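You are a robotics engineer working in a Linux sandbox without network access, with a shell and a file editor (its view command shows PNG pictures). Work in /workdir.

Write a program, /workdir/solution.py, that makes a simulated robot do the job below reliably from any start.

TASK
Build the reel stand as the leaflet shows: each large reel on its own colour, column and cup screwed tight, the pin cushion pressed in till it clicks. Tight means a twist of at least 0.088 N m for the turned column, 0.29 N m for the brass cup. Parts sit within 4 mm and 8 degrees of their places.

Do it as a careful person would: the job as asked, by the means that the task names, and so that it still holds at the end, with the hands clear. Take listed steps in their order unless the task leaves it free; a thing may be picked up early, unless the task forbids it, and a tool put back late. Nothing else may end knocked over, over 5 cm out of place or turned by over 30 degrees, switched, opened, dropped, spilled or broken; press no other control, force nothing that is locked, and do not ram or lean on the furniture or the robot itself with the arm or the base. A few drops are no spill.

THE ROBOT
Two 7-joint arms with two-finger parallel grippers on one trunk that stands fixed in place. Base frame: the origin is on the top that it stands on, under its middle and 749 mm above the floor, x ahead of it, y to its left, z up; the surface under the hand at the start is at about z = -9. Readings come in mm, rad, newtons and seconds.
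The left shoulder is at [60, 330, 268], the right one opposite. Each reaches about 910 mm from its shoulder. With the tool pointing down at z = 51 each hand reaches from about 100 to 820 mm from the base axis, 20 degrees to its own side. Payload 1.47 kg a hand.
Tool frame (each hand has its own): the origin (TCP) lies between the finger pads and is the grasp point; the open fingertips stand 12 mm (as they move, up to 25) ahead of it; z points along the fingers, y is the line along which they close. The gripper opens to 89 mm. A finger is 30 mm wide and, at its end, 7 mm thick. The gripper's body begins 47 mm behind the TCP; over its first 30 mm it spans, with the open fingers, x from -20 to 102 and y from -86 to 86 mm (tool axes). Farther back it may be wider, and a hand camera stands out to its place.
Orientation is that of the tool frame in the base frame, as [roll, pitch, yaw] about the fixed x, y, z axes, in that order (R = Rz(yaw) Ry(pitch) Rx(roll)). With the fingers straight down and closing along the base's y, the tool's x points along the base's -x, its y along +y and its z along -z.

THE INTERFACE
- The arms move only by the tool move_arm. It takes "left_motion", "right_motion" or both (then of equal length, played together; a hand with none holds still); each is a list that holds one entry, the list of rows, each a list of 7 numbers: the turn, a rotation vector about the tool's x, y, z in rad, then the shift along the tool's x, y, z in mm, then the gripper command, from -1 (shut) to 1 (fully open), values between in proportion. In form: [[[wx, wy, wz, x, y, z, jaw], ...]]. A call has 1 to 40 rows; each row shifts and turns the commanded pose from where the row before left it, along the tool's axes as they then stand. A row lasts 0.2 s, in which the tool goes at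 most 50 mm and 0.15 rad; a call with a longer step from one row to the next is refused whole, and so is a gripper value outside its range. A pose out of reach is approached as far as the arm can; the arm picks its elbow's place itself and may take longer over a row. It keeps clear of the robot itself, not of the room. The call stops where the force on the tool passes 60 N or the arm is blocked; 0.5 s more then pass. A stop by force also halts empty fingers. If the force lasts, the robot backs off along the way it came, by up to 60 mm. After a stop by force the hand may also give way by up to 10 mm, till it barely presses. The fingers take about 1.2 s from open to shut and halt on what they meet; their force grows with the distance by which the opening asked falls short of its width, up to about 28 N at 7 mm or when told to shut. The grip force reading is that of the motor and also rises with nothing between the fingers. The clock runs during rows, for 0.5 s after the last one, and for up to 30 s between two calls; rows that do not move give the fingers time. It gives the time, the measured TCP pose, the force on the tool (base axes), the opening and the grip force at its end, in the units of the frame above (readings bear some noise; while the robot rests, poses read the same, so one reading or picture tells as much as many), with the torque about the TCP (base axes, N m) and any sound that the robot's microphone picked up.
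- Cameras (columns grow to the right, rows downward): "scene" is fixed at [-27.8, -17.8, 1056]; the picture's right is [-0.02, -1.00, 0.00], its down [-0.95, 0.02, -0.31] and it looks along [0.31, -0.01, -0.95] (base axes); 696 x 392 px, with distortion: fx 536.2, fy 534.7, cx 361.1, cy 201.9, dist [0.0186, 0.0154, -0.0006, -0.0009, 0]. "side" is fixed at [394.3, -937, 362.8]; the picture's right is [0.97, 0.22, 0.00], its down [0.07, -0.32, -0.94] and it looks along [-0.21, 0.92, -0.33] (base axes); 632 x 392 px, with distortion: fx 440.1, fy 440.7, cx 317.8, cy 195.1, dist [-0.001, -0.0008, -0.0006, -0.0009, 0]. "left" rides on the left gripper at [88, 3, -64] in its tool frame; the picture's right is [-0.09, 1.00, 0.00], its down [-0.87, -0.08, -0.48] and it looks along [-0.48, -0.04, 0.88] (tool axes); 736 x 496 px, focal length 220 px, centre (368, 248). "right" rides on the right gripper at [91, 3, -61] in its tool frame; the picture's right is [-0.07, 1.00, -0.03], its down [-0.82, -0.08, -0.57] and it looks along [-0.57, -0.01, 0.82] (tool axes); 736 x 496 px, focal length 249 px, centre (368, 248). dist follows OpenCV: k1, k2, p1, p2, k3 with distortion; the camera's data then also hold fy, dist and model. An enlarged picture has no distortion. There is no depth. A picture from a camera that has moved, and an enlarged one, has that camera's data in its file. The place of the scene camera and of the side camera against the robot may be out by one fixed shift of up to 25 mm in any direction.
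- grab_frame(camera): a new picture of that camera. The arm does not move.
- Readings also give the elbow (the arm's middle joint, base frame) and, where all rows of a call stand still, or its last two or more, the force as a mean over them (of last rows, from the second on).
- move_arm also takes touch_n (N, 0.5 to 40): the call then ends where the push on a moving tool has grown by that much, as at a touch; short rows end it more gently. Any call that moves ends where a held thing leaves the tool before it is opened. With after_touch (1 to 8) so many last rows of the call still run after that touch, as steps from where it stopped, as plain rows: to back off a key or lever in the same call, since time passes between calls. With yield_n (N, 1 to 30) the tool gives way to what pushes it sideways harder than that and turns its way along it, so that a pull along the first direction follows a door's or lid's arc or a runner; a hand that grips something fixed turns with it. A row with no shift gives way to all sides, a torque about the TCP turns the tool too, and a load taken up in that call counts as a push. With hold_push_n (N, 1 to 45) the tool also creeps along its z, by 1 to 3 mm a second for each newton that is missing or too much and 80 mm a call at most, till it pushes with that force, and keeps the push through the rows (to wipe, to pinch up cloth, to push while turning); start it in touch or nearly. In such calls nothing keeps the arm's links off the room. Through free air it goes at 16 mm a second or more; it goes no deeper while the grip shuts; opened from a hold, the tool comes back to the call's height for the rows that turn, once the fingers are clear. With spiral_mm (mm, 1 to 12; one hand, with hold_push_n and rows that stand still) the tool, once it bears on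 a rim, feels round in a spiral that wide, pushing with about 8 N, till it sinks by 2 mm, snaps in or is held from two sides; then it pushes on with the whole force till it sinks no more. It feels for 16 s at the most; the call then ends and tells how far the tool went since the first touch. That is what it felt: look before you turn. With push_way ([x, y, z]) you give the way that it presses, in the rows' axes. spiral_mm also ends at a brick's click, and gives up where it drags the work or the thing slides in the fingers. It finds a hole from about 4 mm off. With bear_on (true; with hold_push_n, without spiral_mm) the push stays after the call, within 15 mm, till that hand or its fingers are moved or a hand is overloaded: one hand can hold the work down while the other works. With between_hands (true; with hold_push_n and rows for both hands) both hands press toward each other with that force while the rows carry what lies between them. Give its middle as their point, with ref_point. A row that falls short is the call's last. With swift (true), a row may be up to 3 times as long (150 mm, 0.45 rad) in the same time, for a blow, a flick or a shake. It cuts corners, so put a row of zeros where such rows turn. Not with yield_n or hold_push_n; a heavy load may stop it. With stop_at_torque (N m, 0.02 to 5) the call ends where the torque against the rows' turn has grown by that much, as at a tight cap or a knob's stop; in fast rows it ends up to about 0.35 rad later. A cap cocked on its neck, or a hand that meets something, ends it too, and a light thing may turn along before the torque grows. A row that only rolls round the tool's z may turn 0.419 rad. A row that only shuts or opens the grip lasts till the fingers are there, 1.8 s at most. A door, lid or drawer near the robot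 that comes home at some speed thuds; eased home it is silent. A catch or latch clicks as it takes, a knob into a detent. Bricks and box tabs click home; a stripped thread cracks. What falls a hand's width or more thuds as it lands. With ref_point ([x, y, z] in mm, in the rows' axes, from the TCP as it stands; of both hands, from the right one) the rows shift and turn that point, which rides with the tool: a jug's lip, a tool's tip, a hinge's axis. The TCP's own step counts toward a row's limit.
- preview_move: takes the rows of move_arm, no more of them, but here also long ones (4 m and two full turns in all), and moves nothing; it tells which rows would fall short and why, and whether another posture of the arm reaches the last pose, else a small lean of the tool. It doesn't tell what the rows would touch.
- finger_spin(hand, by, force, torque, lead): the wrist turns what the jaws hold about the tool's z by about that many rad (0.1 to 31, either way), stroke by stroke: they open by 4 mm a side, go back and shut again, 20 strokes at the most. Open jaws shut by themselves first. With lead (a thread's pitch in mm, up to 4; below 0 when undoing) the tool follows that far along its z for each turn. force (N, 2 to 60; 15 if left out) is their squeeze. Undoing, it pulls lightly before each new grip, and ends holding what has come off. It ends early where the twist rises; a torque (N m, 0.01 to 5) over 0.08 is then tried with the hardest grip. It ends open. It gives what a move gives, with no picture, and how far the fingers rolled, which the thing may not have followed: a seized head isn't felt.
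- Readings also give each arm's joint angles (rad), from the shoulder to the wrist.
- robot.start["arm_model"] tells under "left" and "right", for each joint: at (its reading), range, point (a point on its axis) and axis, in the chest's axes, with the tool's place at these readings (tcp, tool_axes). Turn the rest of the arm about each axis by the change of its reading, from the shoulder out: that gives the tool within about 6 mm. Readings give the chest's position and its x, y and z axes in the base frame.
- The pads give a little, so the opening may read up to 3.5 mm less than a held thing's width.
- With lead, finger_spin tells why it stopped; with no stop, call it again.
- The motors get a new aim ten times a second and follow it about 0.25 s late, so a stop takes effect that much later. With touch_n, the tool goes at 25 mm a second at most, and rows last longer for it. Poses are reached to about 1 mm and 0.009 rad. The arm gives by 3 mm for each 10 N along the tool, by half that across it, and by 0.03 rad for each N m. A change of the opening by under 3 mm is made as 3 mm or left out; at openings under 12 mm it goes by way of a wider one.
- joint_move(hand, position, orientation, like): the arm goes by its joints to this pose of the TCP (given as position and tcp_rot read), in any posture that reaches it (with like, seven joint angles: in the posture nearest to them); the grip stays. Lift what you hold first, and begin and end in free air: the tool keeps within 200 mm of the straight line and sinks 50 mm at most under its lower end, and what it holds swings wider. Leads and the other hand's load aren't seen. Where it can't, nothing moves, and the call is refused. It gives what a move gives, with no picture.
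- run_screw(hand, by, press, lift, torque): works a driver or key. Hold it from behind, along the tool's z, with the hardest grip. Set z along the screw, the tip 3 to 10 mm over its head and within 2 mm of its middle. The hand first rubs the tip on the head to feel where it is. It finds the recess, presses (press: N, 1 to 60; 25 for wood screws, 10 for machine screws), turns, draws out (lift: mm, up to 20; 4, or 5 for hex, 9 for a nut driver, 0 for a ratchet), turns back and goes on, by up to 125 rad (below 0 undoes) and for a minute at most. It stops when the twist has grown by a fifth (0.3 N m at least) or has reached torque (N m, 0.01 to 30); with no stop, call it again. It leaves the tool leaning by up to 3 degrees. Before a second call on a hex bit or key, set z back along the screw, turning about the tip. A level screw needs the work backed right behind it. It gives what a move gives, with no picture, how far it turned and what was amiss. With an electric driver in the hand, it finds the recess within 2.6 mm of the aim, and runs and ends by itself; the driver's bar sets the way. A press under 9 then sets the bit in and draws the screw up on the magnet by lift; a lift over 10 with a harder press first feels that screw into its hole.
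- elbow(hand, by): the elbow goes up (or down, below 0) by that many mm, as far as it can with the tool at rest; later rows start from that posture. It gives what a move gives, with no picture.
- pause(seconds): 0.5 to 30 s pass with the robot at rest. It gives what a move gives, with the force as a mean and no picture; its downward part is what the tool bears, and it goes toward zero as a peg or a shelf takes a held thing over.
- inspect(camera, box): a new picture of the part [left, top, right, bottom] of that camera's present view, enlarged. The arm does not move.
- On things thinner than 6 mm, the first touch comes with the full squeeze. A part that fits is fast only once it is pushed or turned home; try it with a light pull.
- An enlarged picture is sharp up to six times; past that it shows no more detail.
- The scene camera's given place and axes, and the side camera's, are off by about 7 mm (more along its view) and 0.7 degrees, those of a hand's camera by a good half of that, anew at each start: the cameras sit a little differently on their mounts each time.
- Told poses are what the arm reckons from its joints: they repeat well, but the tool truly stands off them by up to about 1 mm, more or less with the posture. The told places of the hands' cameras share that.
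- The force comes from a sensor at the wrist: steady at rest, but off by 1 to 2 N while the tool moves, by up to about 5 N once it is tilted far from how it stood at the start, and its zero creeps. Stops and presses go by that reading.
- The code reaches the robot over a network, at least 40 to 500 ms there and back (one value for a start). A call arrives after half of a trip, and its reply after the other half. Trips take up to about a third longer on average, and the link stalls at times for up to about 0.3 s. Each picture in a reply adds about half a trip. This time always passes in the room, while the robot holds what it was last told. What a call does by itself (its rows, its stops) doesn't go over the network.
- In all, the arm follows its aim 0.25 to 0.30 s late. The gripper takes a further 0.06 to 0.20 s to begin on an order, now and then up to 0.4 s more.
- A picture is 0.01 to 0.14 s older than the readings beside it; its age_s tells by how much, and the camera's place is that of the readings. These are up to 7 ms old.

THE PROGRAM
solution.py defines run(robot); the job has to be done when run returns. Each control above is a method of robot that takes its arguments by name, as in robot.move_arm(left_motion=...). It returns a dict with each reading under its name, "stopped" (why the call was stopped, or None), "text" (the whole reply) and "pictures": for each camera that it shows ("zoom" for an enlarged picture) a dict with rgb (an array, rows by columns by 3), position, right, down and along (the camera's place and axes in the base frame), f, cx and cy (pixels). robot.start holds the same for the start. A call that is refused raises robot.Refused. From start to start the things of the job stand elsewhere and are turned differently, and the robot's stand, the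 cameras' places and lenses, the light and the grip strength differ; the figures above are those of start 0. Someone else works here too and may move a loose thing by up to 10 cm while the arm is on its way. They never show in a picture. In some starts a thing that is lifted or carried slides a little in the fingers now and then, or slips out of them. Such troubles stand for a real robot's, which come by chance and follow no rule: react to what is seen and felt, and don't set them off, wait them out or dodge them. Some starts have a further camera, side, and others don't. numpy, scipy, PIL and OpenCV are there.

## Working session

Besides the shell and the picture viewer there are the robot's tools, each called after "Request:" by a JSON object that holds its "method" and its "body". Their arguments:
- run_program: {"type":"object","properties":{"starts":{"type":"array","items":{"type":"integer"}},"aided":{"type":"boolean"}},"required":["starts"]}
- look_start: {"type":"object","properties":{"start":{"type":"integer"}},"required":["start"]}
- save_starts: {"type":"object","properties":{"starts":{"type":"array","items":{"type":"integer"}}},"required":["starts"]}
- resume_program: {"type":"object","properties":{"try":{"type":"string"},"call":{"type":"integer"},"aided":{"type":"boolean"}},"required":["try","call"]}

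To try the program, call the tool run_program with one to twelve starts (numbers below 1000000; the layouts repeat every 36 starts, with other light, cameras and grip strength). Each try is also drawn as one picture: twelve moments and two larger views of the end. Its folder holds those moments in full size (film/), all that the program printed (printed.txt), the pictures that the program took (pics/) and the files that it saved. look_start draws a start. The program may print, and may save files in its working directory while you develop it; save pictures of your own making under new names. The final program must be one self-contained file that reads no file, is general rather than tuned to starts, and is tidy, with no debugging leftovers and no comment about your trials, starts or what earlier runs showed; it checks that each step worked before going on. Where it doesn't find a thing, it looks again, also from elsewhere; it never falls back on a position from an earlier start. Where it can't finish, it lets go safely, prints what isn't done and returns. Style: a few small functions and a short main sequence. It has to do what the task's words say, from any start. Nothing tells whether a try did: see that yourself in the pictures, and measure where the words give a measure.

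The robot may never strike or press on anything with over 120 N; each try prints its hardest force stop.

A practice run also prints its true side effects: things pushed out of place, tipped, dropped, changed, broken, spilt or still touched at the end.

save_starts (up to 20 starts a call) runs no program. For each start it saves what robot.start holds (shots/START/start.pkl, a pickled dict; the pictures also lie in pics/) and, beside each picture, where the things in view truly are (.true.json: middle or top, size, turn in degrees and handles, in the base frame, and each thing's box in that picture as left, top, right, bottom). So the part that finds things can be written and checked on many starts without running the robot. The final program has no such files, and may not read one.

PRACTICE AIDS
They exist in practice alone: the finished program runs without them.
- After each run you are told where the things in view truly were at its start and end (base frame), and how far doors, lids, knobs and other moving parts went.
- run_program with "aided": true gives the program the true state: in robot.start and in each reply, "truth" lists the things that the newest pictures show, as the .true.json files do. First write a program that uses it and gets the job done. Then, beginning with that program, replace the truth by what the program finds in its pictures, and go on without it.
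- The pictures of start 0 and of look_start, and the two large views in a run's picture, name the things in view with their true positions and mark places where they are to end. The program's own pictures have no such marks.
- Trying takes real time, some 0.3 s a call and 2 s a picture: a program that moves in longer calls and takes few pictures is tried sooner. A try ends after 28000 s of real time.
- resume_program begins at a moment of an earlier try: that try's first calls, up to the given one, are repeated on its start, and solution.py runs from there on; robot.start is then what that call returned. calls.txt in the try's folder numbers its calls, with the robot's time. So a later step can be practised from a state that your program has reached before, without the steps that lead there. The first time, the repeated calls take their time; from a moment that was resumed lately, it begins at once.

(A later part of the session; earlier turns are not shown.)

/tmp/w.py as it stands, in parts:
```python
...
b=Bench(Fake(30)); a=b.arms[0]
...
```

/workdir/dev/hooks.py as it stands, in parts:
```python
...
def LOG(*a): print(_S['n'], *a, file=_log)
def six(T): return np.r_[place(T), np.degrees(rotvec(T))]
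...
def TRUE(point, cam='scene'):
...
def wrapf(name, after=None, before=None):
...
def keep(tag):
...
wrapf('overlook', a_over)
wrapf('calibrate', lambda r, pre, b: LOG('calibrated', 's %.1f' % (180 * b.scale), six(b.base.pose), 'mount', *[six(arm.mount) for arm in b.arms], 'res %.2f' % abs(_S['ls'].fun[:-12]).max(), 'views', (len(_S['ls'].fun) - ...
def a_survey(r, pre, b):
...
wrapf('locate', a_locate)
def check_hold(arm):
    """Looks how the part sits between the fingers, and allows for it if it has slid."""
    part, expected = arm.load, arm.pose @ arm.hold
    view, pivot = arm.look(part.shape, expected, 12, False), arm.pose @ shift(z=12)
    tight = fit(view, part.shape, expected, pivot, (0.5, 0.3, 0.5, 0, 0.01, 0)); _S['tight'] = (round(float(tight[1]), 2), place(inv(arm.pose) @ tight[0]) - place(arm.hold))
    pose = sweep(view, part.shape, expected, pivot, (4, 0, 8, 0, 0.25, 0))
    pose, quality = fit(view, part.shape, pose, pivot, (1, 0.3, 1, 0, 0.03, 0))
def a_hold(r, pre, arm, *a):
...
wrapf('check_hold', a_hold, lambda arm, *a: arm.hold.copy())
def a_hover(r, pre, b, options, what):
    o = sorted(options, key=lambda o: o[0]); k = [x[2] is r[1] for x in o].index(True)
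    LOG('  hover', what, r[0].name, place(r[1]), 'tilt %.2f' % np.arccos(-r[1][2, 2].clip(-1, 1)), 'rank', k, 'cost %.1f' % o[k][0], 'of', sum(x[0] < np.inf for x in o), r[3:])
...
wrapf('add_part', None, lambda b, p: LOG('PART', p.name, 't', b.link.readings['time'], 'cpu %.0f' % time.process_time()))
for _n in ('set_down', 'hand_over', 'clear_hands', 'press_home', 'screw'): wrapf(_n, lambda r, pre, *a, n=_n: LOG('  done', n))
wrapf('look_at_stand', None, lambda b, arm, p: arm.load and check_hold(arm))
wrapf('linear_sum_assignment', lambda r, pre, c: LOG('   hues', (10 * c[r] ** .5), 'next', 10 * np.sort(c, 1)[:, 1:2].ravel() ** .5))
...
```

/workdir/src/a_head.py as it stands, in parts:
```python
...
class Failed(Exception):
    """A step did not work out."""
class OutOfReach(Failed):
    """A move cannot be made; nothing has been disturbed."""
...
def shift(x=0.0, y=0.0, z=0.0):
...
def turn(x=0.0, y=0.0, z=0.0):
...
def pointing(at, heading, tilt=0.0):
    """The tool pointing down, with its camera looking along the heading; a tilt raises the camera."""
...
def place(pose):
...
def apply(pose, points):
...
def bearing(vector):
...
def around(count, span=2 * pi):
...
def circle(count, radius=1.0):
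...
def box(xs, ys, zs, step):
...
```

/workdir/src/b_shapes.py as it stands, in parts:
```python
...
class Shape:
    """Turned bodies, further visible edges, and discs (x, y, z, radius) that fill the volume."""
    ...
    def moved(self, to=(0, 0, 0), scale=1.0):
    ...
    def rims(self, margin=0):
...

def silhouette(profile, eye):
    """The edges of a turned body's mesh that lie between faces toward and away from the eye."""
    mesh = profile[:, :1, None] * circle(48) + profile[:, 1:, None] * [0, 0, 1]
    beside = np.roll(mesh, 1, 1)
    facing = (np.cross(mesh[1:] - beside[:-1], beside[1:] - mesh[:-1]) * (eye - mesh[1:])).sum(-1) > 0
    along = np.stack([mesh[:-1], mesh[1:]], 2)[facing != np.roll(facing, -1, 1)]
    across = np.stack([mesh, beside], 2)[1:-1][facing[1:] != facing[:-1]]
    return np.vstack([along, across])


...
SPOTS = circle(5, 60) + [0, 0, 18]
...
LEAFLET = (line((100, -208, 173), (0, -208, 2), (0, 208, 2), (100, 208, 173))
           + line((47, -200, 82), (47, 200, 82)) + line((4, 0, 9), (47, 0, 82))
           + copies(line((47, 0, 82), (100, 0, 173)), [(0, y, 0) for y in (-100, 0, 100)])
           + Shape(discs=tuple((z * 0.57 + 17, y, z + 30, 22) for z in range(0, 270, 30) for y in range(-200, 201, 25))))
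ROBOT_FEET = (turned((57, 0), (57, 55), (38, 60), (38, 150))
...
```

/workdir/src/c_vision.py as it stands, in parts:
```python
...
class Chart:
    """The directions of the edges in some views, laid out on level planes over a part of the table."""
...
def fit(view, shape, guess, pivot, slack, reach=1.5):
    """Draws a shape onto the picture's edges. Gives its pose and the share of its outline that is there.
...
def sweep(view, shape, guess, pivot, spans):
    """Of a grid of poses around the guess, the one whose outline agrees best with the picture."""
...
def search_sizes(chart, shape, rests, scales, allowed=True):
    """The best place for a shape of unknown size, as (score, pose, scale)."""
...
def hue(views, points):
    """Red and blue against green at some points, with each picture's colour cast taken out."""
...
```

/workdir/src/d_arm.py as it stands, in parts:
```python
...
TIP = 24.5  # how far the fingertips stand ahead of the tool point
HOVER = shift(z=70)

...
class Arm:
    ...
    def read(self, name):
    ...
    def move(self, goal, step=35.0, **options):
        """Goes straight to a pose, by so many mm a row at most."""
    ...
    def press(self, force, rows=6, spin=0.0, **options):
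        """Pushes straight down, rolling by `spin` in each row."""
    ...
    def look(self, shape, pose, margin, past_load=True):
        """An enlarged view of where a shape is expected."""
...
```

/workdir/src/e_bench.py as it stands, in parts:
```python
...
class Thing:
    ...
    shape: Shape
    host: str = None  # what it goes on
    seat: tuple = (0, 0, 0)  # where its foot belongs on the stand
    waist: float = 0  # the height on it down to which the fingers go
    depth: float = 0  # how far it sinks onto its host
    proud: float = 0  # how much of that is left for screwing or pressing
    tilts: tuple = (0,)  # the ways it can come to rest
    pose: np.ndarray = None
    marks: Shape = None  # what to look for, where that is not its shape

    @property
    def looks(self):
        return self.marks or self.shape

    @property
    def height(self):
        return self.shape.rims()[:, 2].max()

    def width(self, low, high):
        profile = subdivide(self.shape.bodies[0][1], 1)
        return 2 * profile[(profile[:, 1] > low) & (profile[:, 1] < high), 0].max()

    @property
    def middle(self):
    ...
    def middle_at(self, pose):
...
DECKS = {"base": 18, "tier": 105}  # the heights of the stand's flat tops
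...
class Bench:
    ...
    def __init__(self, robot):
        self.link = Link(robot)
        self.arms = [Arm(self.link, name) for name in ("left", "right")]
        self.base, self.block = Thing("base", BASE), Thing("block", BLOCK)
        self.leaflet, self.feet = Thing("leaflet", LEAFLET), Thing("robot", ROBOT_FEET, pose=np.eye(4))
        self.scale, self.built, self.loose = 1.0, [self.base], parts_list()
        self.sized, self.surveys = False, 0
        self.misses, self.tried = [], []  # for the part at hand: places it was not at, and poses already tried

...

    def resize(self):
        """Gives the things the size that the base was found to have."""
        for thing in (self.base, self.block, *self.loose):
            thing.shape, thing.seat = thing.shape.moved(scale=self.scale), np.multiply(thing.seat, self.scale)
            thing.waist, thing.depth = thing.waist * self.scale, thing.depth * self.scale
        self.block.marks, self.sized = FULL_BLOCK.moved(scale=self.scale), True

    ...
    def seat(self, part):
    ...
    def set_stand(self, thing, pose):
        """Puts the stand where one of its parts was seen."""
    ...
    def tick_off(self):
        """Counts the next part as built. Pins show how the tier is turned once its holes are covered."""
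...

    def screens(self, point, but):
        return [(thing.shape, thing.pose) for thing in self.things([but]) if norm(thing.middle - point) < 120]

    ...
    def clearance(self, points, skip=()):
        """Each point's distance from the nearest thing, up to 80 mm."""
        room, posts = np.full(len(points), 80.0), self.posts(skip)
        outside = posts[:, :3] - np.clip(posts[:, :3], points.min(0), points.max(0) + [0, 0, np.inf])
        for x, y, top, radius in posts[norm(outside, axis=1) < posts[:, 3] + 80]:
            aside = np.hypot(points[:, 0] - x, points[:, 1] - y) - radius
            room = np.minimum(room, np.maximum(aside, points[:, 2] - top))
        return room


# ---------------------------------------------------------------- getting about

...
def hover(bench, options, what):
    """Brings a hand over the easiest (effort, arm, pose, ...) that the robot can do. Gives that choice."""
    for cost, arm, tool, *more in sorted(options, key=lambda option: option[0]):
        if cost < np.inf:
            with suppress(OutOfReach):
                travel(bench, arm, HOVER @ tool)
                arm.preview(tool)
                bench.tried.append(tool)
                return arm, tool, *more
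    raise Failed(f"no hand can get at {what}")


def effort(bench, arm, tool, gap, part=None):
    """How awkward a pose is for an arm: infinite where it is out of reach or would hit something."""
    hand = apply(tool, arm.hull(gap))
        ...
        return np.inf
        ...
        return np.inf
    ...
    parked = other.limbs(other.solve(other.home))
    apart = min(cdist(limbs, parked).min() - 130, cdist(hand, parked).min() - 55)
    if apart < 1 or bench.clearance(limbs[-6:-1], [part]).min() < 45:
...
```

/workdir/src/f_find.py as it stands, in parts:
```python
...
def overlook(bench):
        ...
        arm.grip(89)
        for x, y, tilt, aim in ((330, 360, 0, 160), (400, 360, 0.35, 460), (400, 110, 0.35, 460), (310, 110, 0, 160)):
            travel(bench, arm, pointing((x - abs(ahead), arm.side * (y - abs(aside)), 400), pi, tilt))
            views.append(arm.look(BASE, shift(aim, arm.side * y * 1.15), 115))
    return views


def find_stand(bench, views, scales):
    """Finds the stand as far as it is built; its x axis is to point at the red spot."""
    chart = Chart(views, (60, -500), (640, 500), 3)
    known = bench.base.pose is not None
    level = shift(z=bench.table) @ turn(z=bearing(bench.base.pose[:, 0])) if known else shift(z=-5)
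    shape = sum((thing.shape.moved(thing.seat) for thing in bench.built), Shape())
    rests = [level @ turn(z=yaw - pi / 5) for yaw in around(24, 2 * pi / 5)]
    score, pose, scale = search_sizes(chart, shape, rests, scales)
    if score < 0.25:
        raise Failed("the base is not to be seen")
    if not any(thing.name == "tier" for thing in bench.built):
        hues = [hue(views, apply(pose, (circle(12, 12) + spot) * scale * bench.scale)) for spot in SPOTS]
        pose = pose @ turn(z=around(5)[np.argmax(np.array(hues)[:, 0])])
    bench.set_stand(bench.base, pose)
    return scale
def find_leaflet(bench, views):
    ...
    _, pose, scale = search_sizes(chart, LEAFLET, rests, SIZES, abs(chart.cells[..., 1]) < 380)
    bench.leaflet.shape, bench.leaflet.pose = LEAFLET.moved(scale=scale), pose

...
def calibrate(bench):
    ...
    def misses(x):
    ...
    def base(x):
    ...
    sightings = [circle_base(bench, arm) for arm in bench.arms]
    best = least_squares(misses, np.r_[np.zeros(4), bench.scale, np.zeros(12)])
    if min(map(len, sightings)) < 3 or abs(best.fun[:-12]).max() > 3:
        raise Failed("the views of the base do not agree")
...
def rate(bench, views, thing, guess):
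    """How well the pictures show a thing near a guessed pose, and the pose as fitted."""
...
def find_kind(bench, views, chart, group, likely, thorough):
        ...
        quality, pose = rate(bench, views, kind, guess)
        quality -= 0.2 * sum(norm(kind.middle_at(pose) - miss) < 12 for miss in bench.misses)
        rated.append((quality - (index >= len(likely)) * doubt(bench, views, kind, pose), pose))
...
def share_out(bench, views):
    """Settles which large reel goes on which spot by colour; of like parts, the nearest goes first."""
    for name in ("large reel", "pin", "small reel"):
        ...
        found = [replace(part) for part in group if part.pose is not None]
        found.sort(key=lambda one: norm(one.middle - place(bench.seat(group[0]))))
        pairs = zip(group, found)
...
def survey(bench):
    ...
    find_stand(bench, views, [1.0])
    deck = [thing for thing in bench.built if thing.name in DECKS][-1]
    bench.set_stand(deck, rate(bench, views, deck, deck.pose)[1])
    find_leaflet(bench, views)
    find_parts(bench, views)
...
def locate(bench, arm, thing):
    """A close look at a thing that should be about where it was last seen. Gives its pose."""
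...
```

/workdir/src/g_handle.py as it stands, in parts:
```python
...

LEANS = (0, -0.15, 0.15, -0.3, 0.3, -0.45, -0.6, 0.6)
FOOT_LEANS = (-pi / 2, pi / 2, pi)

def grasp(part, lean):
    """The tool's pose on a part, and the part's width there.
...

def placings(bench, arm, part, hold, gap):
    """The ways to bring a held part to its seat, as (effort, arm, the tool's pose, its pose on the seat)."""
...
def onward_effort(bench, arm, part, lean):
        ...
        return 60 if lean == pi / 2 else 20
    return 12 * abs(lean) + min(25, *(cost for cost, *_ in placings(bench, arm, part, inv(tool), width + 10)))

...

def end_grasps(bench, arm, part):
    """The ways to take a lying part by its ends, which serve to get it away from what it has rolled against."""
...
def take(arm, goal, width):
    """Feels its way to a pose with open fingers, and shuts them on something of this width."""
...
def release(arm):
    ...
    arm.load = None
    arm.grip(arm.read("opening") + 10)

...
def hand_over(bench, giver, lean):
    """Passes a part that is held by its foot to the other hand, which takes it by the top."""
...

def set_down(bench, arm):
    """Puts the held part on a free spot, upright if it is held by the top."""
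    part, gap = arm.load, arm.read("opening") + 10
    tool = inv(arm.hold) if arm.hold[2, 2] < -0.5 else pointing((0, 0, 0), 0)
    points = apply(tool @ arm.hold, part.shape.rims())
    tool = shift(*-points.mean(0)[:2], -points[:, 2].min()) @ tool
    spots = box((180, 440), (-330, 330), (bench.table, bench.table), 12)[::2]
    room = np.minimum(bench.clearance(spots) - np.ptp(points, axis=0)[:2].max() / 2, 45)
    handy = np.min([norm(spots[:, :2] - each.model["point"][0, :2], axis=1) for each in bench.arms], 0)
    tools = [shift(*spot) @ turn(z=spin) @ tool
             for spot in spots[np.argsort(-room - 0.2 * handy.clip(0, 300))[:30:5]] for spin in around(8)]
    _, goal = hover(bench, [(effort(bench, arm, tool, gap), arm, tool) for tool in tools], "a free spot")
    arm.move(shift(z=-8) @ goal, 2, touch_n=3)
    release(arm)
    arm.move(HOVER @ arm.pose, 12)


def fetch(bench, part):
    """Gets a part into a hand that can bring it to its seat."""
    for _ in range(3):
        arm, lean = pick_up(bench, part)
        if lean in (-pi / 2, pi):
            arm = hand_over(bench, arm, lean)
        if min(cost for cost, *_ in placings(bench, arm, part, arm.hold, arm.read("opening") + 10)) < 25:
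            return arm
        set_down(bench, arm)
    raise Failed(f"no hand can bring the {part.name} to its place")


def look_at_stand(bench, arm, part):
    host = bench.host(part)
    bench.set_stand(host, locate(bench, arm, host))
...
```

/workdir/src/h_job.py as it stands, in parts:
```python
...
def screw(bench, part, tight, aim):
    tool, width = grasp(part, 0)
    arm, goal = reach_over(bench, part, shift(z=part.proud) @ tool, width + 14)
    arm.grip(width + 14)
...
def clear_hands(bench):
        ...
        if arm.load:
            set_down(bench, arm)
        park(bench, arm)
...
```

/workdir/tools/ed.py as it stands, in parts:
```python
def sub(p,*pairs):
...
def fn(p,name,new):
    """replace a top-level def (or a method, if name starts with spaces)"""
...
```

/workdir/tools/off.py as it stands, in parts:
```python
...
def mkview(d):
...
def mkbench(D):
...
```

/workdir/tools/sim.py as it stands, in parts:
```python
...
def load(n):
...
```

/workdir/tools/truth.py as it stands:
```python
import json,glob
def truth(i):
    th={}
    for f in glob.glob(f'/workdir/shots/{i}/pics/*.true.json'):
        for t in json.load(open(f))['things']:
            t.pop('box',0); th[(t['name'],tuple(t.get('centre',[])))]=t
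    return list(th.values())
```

```bash
cd /workdir && cp -r src /tmp/src_bak1 && python3 - <<'E'
exec(open('/workdir/tools/ed.py').read())
# shapes
sub('src/b_shapes.py','''Shape(discs=tuple((z * 0.57 + 17, y, z + 30, 22) for z in range(0, 270, 30) for y in range(-200, 201, 25))))''',
 '''Shape(discs=tuple((x, y, 2, 22) for x in range(20, 171, 30) for y in range(-189, 190, 27))))''',
 '''def silhouette(profile, eye):
    """The edges of a turned body's mesh that lie between faces toward and away from the eye."""
    mesh = profile[:, :1, None] * circle(48) + profile[:, 1:, None] * [0, 0, 1]
''','''def surface(profile):
    return profile[:, :1, None] * circle(48) + profile[:, 1:, None] * [0, 0, 1]


def silhouette(profile, eye):
    """The edges of a turned body's mesh that lie between faces toward and away from the eye."""
    mesh = surface(profile)
''')
sub('src/d_arm.py','HOVER = shift(z=70)','PLAY = 10  # by how much open fingers are wider than what they take\nHOVER = shift(z=70)')
sub('src/e_bench.py','''            room = np.minimum(room, np.maximum(aside, points[:, 2] - top))
''','''            room = np.minimum(room, np.maximum(aside, points[:, 2] - top))
        if self.leaflet.pose is not None:
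            x, y, z = apply(inv(self.leaflet.pose), points).T
            room = np.minimum(room, np.max([0.5 * z - 0.87 * x - 4, abs(y) - 215, z - 290], 0))
''',
 'cdist(limbs, parked).min() - 130','cdist(limbs, parked).min() - 115',
 '''    marks: Shape = None''','''    lay: np.ndarray = None  # its pose before it was lifted
    marks: Shape = None''',
 '''    def resize(self):''','''    @property
    def deck(self):
        return [thing for thing in self.built if thing.name in DECKS][-1]

    def resize(self):''',
 '''    def screens(self''','''    def missed(self, point):
        return sum(norm(point - miss) < 12 for miss in self.misses)

    def screens(self''',
 'places it was not at, and poses already tried','where it was not to be had, and poses already tried')
sub('src/f_find.py','bench.leaflet.shape, bench.leaflet.pose = LEAFLET.moved(scale=scale), pose','bench.leaflet.pose = pose * [scale, scale, scale, 1]',
 '((330, 360, 0, 160), (400, 360, 0.35, 460)','((330, 345, 0, 160), (400, 345, 0.35, 460)','arm.side * y * 1.15','arm.side * y * 1.2',
 'np.zeros(12)])\n','np.zeros(12)], loss="soft_l1", f_scale=0.5)\n','abs(best.fun[:-12]).max() > 3','np.percentile(abs(best.fun[:-12]), 90) > 1.5',
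 'sum(norm(kind.middle_at(pose) - miss) < 12 for miss in bench.misses)','bench.missed(kind.middle_at(pose))',
 'of like parts, the nearest goes first','of like parts, the easiest goes first',
 'found.sort(key=lambda one: norm(one.middle - place(bench.seat(group[0]))))',
 'found.sort(key=lambda one: (bench.missed(one.middle), one.pose[2, 2] < 0.9,\n                                    norm(one.middle - place(bench.seat(group[0])))))',
 '''    deck = [thing for thing in bench.built if thing.name in DECKS][-1]
    bench.set_stand(deck, rate(bench, views, deck, deck.pose)[1])
''','''    quality, pose = rate(bench, views, bench.deck, bench.deck.pose)
    bench.set_stand(bench.deck, pose)
    if quality < 0.5:
        raise Failed("the stand is not to be seen")
''')
fn('src/f_find.py','find_stand','''
def find_stand(bench, views, scales):
    """Finds the stand by its top deck and what stands on that; its x axis is to point at the red spot."""
    chart, deck = Chart(views, (60, -500), (640, 500), 3 if bench.deck is bench.base else 2), bench.deck
    level = shift(z=-5) if deck.pose is None else shift(z=bench.table) @ turn(z=bearing(deck.pose[:, 0]))
    shape = sum((thing.shape.moved(thing.seat) for thing in bench.built[bench.built.index(deck):]), Shape())
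    rests = [level @ turn(z=yaw - pi / 5) for yaw in around(24, 2 * pi / 5)]
    _, pose, scale = search_sizes(chart, shape, rests, scales)
    if deck is bench.base:
        hues = [hue(views, apply(pose, (circle(12, 12) + spot) * scale * bench.scale)) for spot in SPOTS]
        pose = pose @ turn(z=around(5)[np.argmax(np.array(hues)[:, 0])])
    bench.set_stand(bench.base, pose)
    return scale
''')
# handling
sub('src/g_handle.py','width + 14','width + PLAY','width + 10','width + PLAY','"opening") + 10','"opening") + PLAY','-0.6, 0.6)\nFOOT','-0.6, 0.6, -0.8)\nFOOT')
sub('src/h_job.py','width + 14','width + PLAY')
fn('src/g_handle.py','placings','''
def placings(bench, arm, part, hold, width):
    """The ways to bring a held part to its seat, as (effort, arm, the tool's pose)."""
    tools = [bench.seat(part) @ turn(z=spin) @ inv(hold) for spin in around(4 if part.name == "tier" else 20)]
    return [(effort(bench, arm, tool, width + PLAY, part), arm, tool) for tool in tools]
''')
sub('src/g_handle.py','placings(bench, arm, part, inv(tool), width + PLAY)','placings(bench, arm, part, inv(tool), width)')
fn('src/g_handle.py','end_grasps','''
def odd_grasps(bench, arm, part):
    """Further ways to take a part, by an end or by both, which only serve to get it out of a tight spot."""
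    points = apply(part.pose, surface(part.shape.bodies[0][1]).reshape(-1, 3))
    deep = min(7, part.middle[2] - points[:, 2].min() - 1)
    spins = around(4) if abs(part.pose[2, 2]) < 0.2 else around(2) + pi / 2
    for spin, aside, tilt, roll in product(spins, np.linspace(-0.45, 0.45, 7), (0, -0.3, 0.3, -0.6), (0, -0.25, 0.25)):
        tips = pointing(part.middle, bearing(part.pose[:, 2]) + spin) @ shift(aside * part.height, 0, deep)
        tool = shift(z=10 * abs(tilt)) @ tips @ turn(roll, tilt) @ shift(z=-TIP)
        x, y, z = apply(inv(tool), points).T
        width, inner = (2 * y[(abs(x) < 15 - rim) & (z < TIP - rim / 3)].max(initial=0) for rim in (-2, 4))
        if width - 0.3 < inner and 0 < width < 70:
            cost = effort(bench, arm, tool, width + PLAY, part)
            yield cost + 20 * abs(aside) + 10 * norm([tilt, roll]), arm, tool, width, None
''')
fn('src/g_handle.py','pick_up','''
def hover_to_take(bench, part):
    """Brings a hand over a part. Gives the arm, the tool's pose, the width and the lean of the grasp."""
    def options(kind):
        return [option for arm in bench.arms for option in kind(bench, arm, part)]

    try:
        return hover(bench, options(side_grasps), f"the {part.name}")
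    except OutOfReach:
        return hover(bench, options(odd_grasps), f"the {part.name}")


def pick_up(bench, part):
    """Lifts a part. Gives the arm that has it and the lean of its grasp."""
    bench.misses.append(part.middle)
    arm, tool, width, lean = hover_to_take(bench, part)
    tool = inv(part.pose) @ tool
    part.pose = part.lay = locate(bench, arm, part)
    take(arm, part.pose @ tool, width)
    bench.misses.pop()
    hold = inv(arm.pose) @ part.pose
    arm.load, arm.hold, part.pose = part, shift(y=-part.middle_at(hold)[1]) @ hold, None
    arm.move(HOVER @ arm.pose, 12)
    return arm, lean
''')
sub('src/e_bench.py','raise Failed(f"no hand can get at {what}")','raise OutOfReach(f"no hand can get at {what}")')
fn('src/g_handle.py','set_down','''
def set_down(bench, arm):
    """Puts the held part on a free spot within easy reach: upright if it is held by the top, else as it lay."""
    part, gap = arm.load, arm.read("opening") + PLAY
    rest = np.eye(4) if arm.hold[2, 2] < -0.65 else part.lay
    points = apply(rest, part.shape.rims())
    tool = shift(*-points.mean(0)[:2], -points[:, 2].min()) @ rest @ inv(arm.hold)
    spots = box((180, 440), (-300, 300), (bench.table, bench.table), 12)[::2]
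    room = np.minimum(bench.clearance(spots) - np.ptp(points, axis=0)[:2].max() / 2, 45)
    handy = np.min([norm(spots[:, :2] - each.model["point"][0, :2], axis=1) for each in bench.arms], 0)
    costs = -room - 0.2 * handy.clip(0, 300) + 0.02 * norm(spots - place(arm.pose), axis=1)
    goals = [(costs[index], shift(*spots[index]) @ turn(z=spin) @ tool)
             for index in np.argsort(costs)[:100:10] for spin in around(8) if room[index] > 0]
    _, goal = hover(bench, [(cost + effort(bench, arm, goal, gap), arm, goal) for cost, goal in goals], "a free spot")
    arm.move(shift(z=-8) @ goal, 2, touch_n=3)
    release(arm)
    part.pose = goal @ arm.hold
    arm.move(HOVER @ arm.pose, 12)


def make_room(bench, part):
    """Moves away the loose part that crowds this one most."""
    others = [other for other in bench.loose if other is not part and other.pose is not None]
    for other in sorted(others, key=lambda other: norm(other.middle - part.middle))[:1]:
        if norm(other.middle - part.middle) < 50 + part.height / 2 and other.name != "pin":
            set_down(bench, pick_up(bench, other)[0])
''')
fn('src/g_handle.py','fetch','''
def fetch(bench, part):
    """Gets a part into a hand that can bring it to its seat."""
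    if bench.missed(part.middle):
        make_room(bench, part)
    for _ in range(3):
        arm, lean = pick_up(bench, part)
        if lean in (-pi / 2, pi):
            arm = hand_over(bench, arm, lean)
        if lean is not None and min(cost for cost, *_ in placings(bench, arm, part, arm.hold, arm.read("opening"))) < 25:
            return arm
        set_down(bench, arm)
    raise Failed(f"no hand can bring the {part.name} to its place")
''')
fn('src/g_handle.py','insert','''
def check_hold(bench, arm):
    """Looks how the part sits between the fingers, and allows for it if it has slid."""
    part, expected = arm.load, arm.pose @ arm.hold
    view, pivot = arm.look(part.shape, expected, 12, past_load=False), arm.pose @ shift(z=12)
    view.screens = bench.screens(place(expected), part)
    pose = sweep(view, part.shape, expected, pivot, (5, 0, 6, 0, 0.15, 0))
    pose, quality = fit(view, part.shape, pose, pivot, (1, 0.3, 1, 0, 0.03, 0))
    if quality > 0.8:
        arm.hold = inv(arm.pose) @ pose


def insert(bench, arm):
    """Lowers the held part onto its seat. If it stays high, the hand looks again and feels round for the hole."""
    def goal():
        return bench.seat(part) @ spin @ inv(arm.hold)

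    def short():
        return arm.pose[2, 3] - goal()[2, 3] > part.proud + 3

    part = arm.load
    _, tool = hover(bench, placings(bench, arm, part, arm.hold, arm.read("opening")), f"the {part.name}'s place")
    spin = inv(bench.seat(part)) @ tool @ arm.hold
    for force, rows, feel in ((8, 12, {}), (15, 3, {"spiral_mm": 4})):
        look_at_stand(bench, arm, part)
        for above, step in ((part.depth + 12, 4), (part.depth + 5, 4), (-6, 1.5)):
            if arm.move(shift(z=above) @ goal(), step, touch_n=5):
                break
        if short():
            arm.press(force, rows, **feel)
        if short():
            check_hold(bench, arm)
        if not short():
            release(arm)
        arm.move(HOVER @ arm.pose, 12)
        if not arm.load:
            return
    raise Failed(f"the {part.name} does not go home")
''')
s=open('dev/hooks.py').read()
a=s.index('def check_hold(arm)'); b=s.index('def a_hover')
s=s[:a]+'''def a_hold(r, pre, b, arm):
    seen = inv(arm.pose) @ _S['view'][3]
    LOG('   HOLD', arm.load.name, 'q %.2f' % _S['q'], 'foot', place(seen) - place(pre), 'tilt', six(seen @ inv(pre))[3:], TRUE(apply(arm.pose @ arm.hold, [0, 0, arm.load.height / 2]), arm.name)); keep('hold')
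wrapf('check_hold', a_hold, lambda b, arm: arm.hold.copy())
'''+s[b:]
s=s.replace("lambda b, arm, p: arm.load and check_hold(arm))","lambda b, arm, p: arm.load and LOG('   hold', p.name, TRUE(p.middle_at(arm.pose @ arm.hold), arm.name), 'x', arm.pose[:3, 0]))")
s=s.replace("'res %.2f' % abs(_S['ls'].fun[:-12]).max()","'res', np.percentile(10 * abs(_S['ls'].fun[:-12]), [90, 100])").replace("('set_down', ","('set_down', 'make_room', ")
open('dev/hooks.py','w').write(s)
E
tools/mk dev/hooks.py; time tools/simall 4 18 29 35 20 23
```

```text
1419 /workdir/solution.py
4 73s ext 718 598 y 519 b 133 | column r (416,-78) c22/4 l-1.6; small reel l (88,242) c17/2 l-0.8
18 75s ext 504 495 y 434 b 176 | column r (319,-279) c21/4 l-1.6
20 69s ext 613 491 y 432 b 145 | column l (341,323) c21/4 l-1.6; large reel r (14,80) c20/3 l-0.5
23 72s ext 582 460 y 344 b 6 | column r (384,170) c21/4 l-1.6
29 71s ext 487 482 y 333 b 70 | column r (520,106) c22/4 l-1.6
35 71s ext 445 472 y 405 b 9 | column r (179,249) c52/2 l-1.6
real	3m39.595s
user	7m9.182s
sys	0m0.336s
```

```bash
cd /workdir && cat > /tmp/fs.py <<'E'
exec(open('/workdir/tools/off.py').read())
for f in sys.argv[1:]:
    D=pickle.load(open(f,'rb'))
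    if D['built']<6: continue
    V=[mkview(d) for d in D['views']]; b=mkbench(D)
    for _ in range(D['built']-1): b.tick_off()
    b.set_stand(b.base,D['base']@turn(z=.2)); t0=time.time()
    find_stand(b,V,[1.]); y0=np.degrees(bearing(b.base.pose[:,0])); q,p=rate(b,V,b.deck,b.deck.pose)
    print(f[14:],D['built'],'q %.2f'%q,(place(p)-place(D['base']))[:2],'yaw %.1f %.1f was %.1f'%(y0,np.degrees(bearing(p[:,0])),np.degrees(bearing(D['base'][:,0]))),'%.0fs'%(time.time()-t0),flush=True)
E
export OMP_NUM_THREADS=1 OPENBLAS_NUM_THREADS=1; ls runs/02[04]*/sv*.pkl | grep -v sv1.pkl | xargs -P2 -n10 python3 /tmp/fs.py | sort | awk '{k=substr($1,1,3) $2; if(c[k]++<3) print}'
```

```text
144/sv3.pkl 16 q 0.89 [ 0.01 -0.06] yaw 167.1 168.3 was 167.6 2s
144/sv4.pkl 16 q 0.89 [-0.07  0.01] yaw 167.6 167.9 was 168.1 2s
144/sv5.pkl 16 q 0.88 [ 0.04 -0.2 ] yaw 167.4 168.0 was 168.0 2s
145/sv2.pkl 10 q 0.90 [-0.01 -0.01] yaw 172.1 172.6 was 172.6 1s
145/sv3.pkl 14 q 0.89 [-0.01 -0.07] yaw 173.6 174.3 was 174.1 2s
145/sv4.pkl 14 q 0.90 [ 0.01 -0.04] yaw 173.7 174.4 was 174.2 2s
145/sv5.pkl 14 q 0.92 [-0.01 -0.06] yaw 173.6 174.3 was 174.2 2s
148/sv10.pkl 13 q 0.89 [-0.09  0.03] yaw 67.2 67.9 was 67.7 1s
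148/sv11.pkl 13 q 0.93 [-0.04 -0.02] yaw 67.2 67.8 was 67.7 1s
148/sv12.pkl 13 q 0.90 [-0.09 -0.02] yaw 70.2 67.9 was 67.7 1s
148/sv8.pkl 8 q 0.76 [-0.1  -0.11] yaw 62.8 63.5 was 63.3 1s
149/sv2.pkl 7 q 0.85 [-0.01 -0.01] yaw -168.5 -168.0 was -168.0 2s
150/sv4.pkl 11 q 0.93 [ 0.08 -0.09] yaw -163.7 -163.2 was -163.2 1s
150/sv5.pkl 11 q 0.94 [-0.11 -0.13] yaw -164.1 -163.3 was -163.5 1s
150/sv6.pkl 11 q 0.94 [ 0.19 -0.05] yaw -160.7 -163.2 was -163.2 1s
150/sv8.pkl 14 q 0.91 [ 0.13 -0.1 ] yaw -163.9 -163.3 was -163.4 2s
150/sv9.pkl 14 q 0.91 [ 0.17 -0.1 ] yaw -163.9 -163.3 was -163.4 2s
159/sv3.pkl 8 q 0.95 [-0.05 -0.03] yaw 167.3 167.9 was 167.9 1s
159/sv4.pkl 8 q 0.96 [-0.05  0.01] yaw 167.4 167.9 was 168.0 1s
159/sv5.pkl 8 q 0.96 [0.04 0.01] yaw 167.4 168.0 was 168.0 1s
160/sv10.pkl 9 q 0.94 [ 0.04 -0.05] yaw 118.0 116.2 was 103.5 1s
160/sv11.pkl 9 q 0.94 [-0.    0.02] yaw 116.4 116.0 was 99.0 1s
160/sv12.pkl 9 q 0.93 [-0.01  0.01] yaw 117.7 116.3 was 103.3 1s
160/sv5.pkl 7 q 0.86 [0.05 0.02] yaw 100.9 101.4 was 101.4 2s
160/sv6.pkl 8 q 0.92 [-0.   -0.08] yaw 101.1 101.8 was 101.7 1s
161/sv3.pkl 7 q 0.84 [-0.01 -0.02] yaw 174.0 174.5 was 174.5 2s
161/sv4.pkl 16 q 0.88 [-0.04  0.02] yaw 175.0 175.5 was 175.5 2s
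163/sv3.pkl 6 q 0.74 [ 0.01 -0.  ] yaw 16.3 16.8 was 16.8 2s
163/sv4.pkl 8 q 0.93 [-0.03  0.19] yaw 17.7 18.0 was 18.3 1s
163/sv8.pkl 8 q 0.93 [-0.04  0.12] yaw 18.3 18.7 was 18.9 1s
165/sv10.pkl 16 q 0.84 [-0.04  0.02] yaw 177.2 177.7 was 177.7 2s
165/sv4.pkl 6 q 0.86 [-0. -0.] yaw 177.9 178.5 was 178.5 2s
165/sv5.pkl 16 q 0.85 [0.03 0.02] yaw 177.3 177.8 was 177.9 2s
165/sv6.pkl 16 q 0.85 [-0.03  0.  ] yaw 177.1 177.6 was 177.6 2s
166/sv4.pkl 8 q 0.95 [0.24 0.17] yaw -163.7 -163.4 was -163.2 1s
166/sv5.pkl 10 q 0.93 [ 0.04 -0.06] yaw -164.0 -163.3 was -163.5 1s
166/sv6.pkl 15 q 0.89 [0.   0.01] yaw -163.5 -162.9 was -162.9 2s
```

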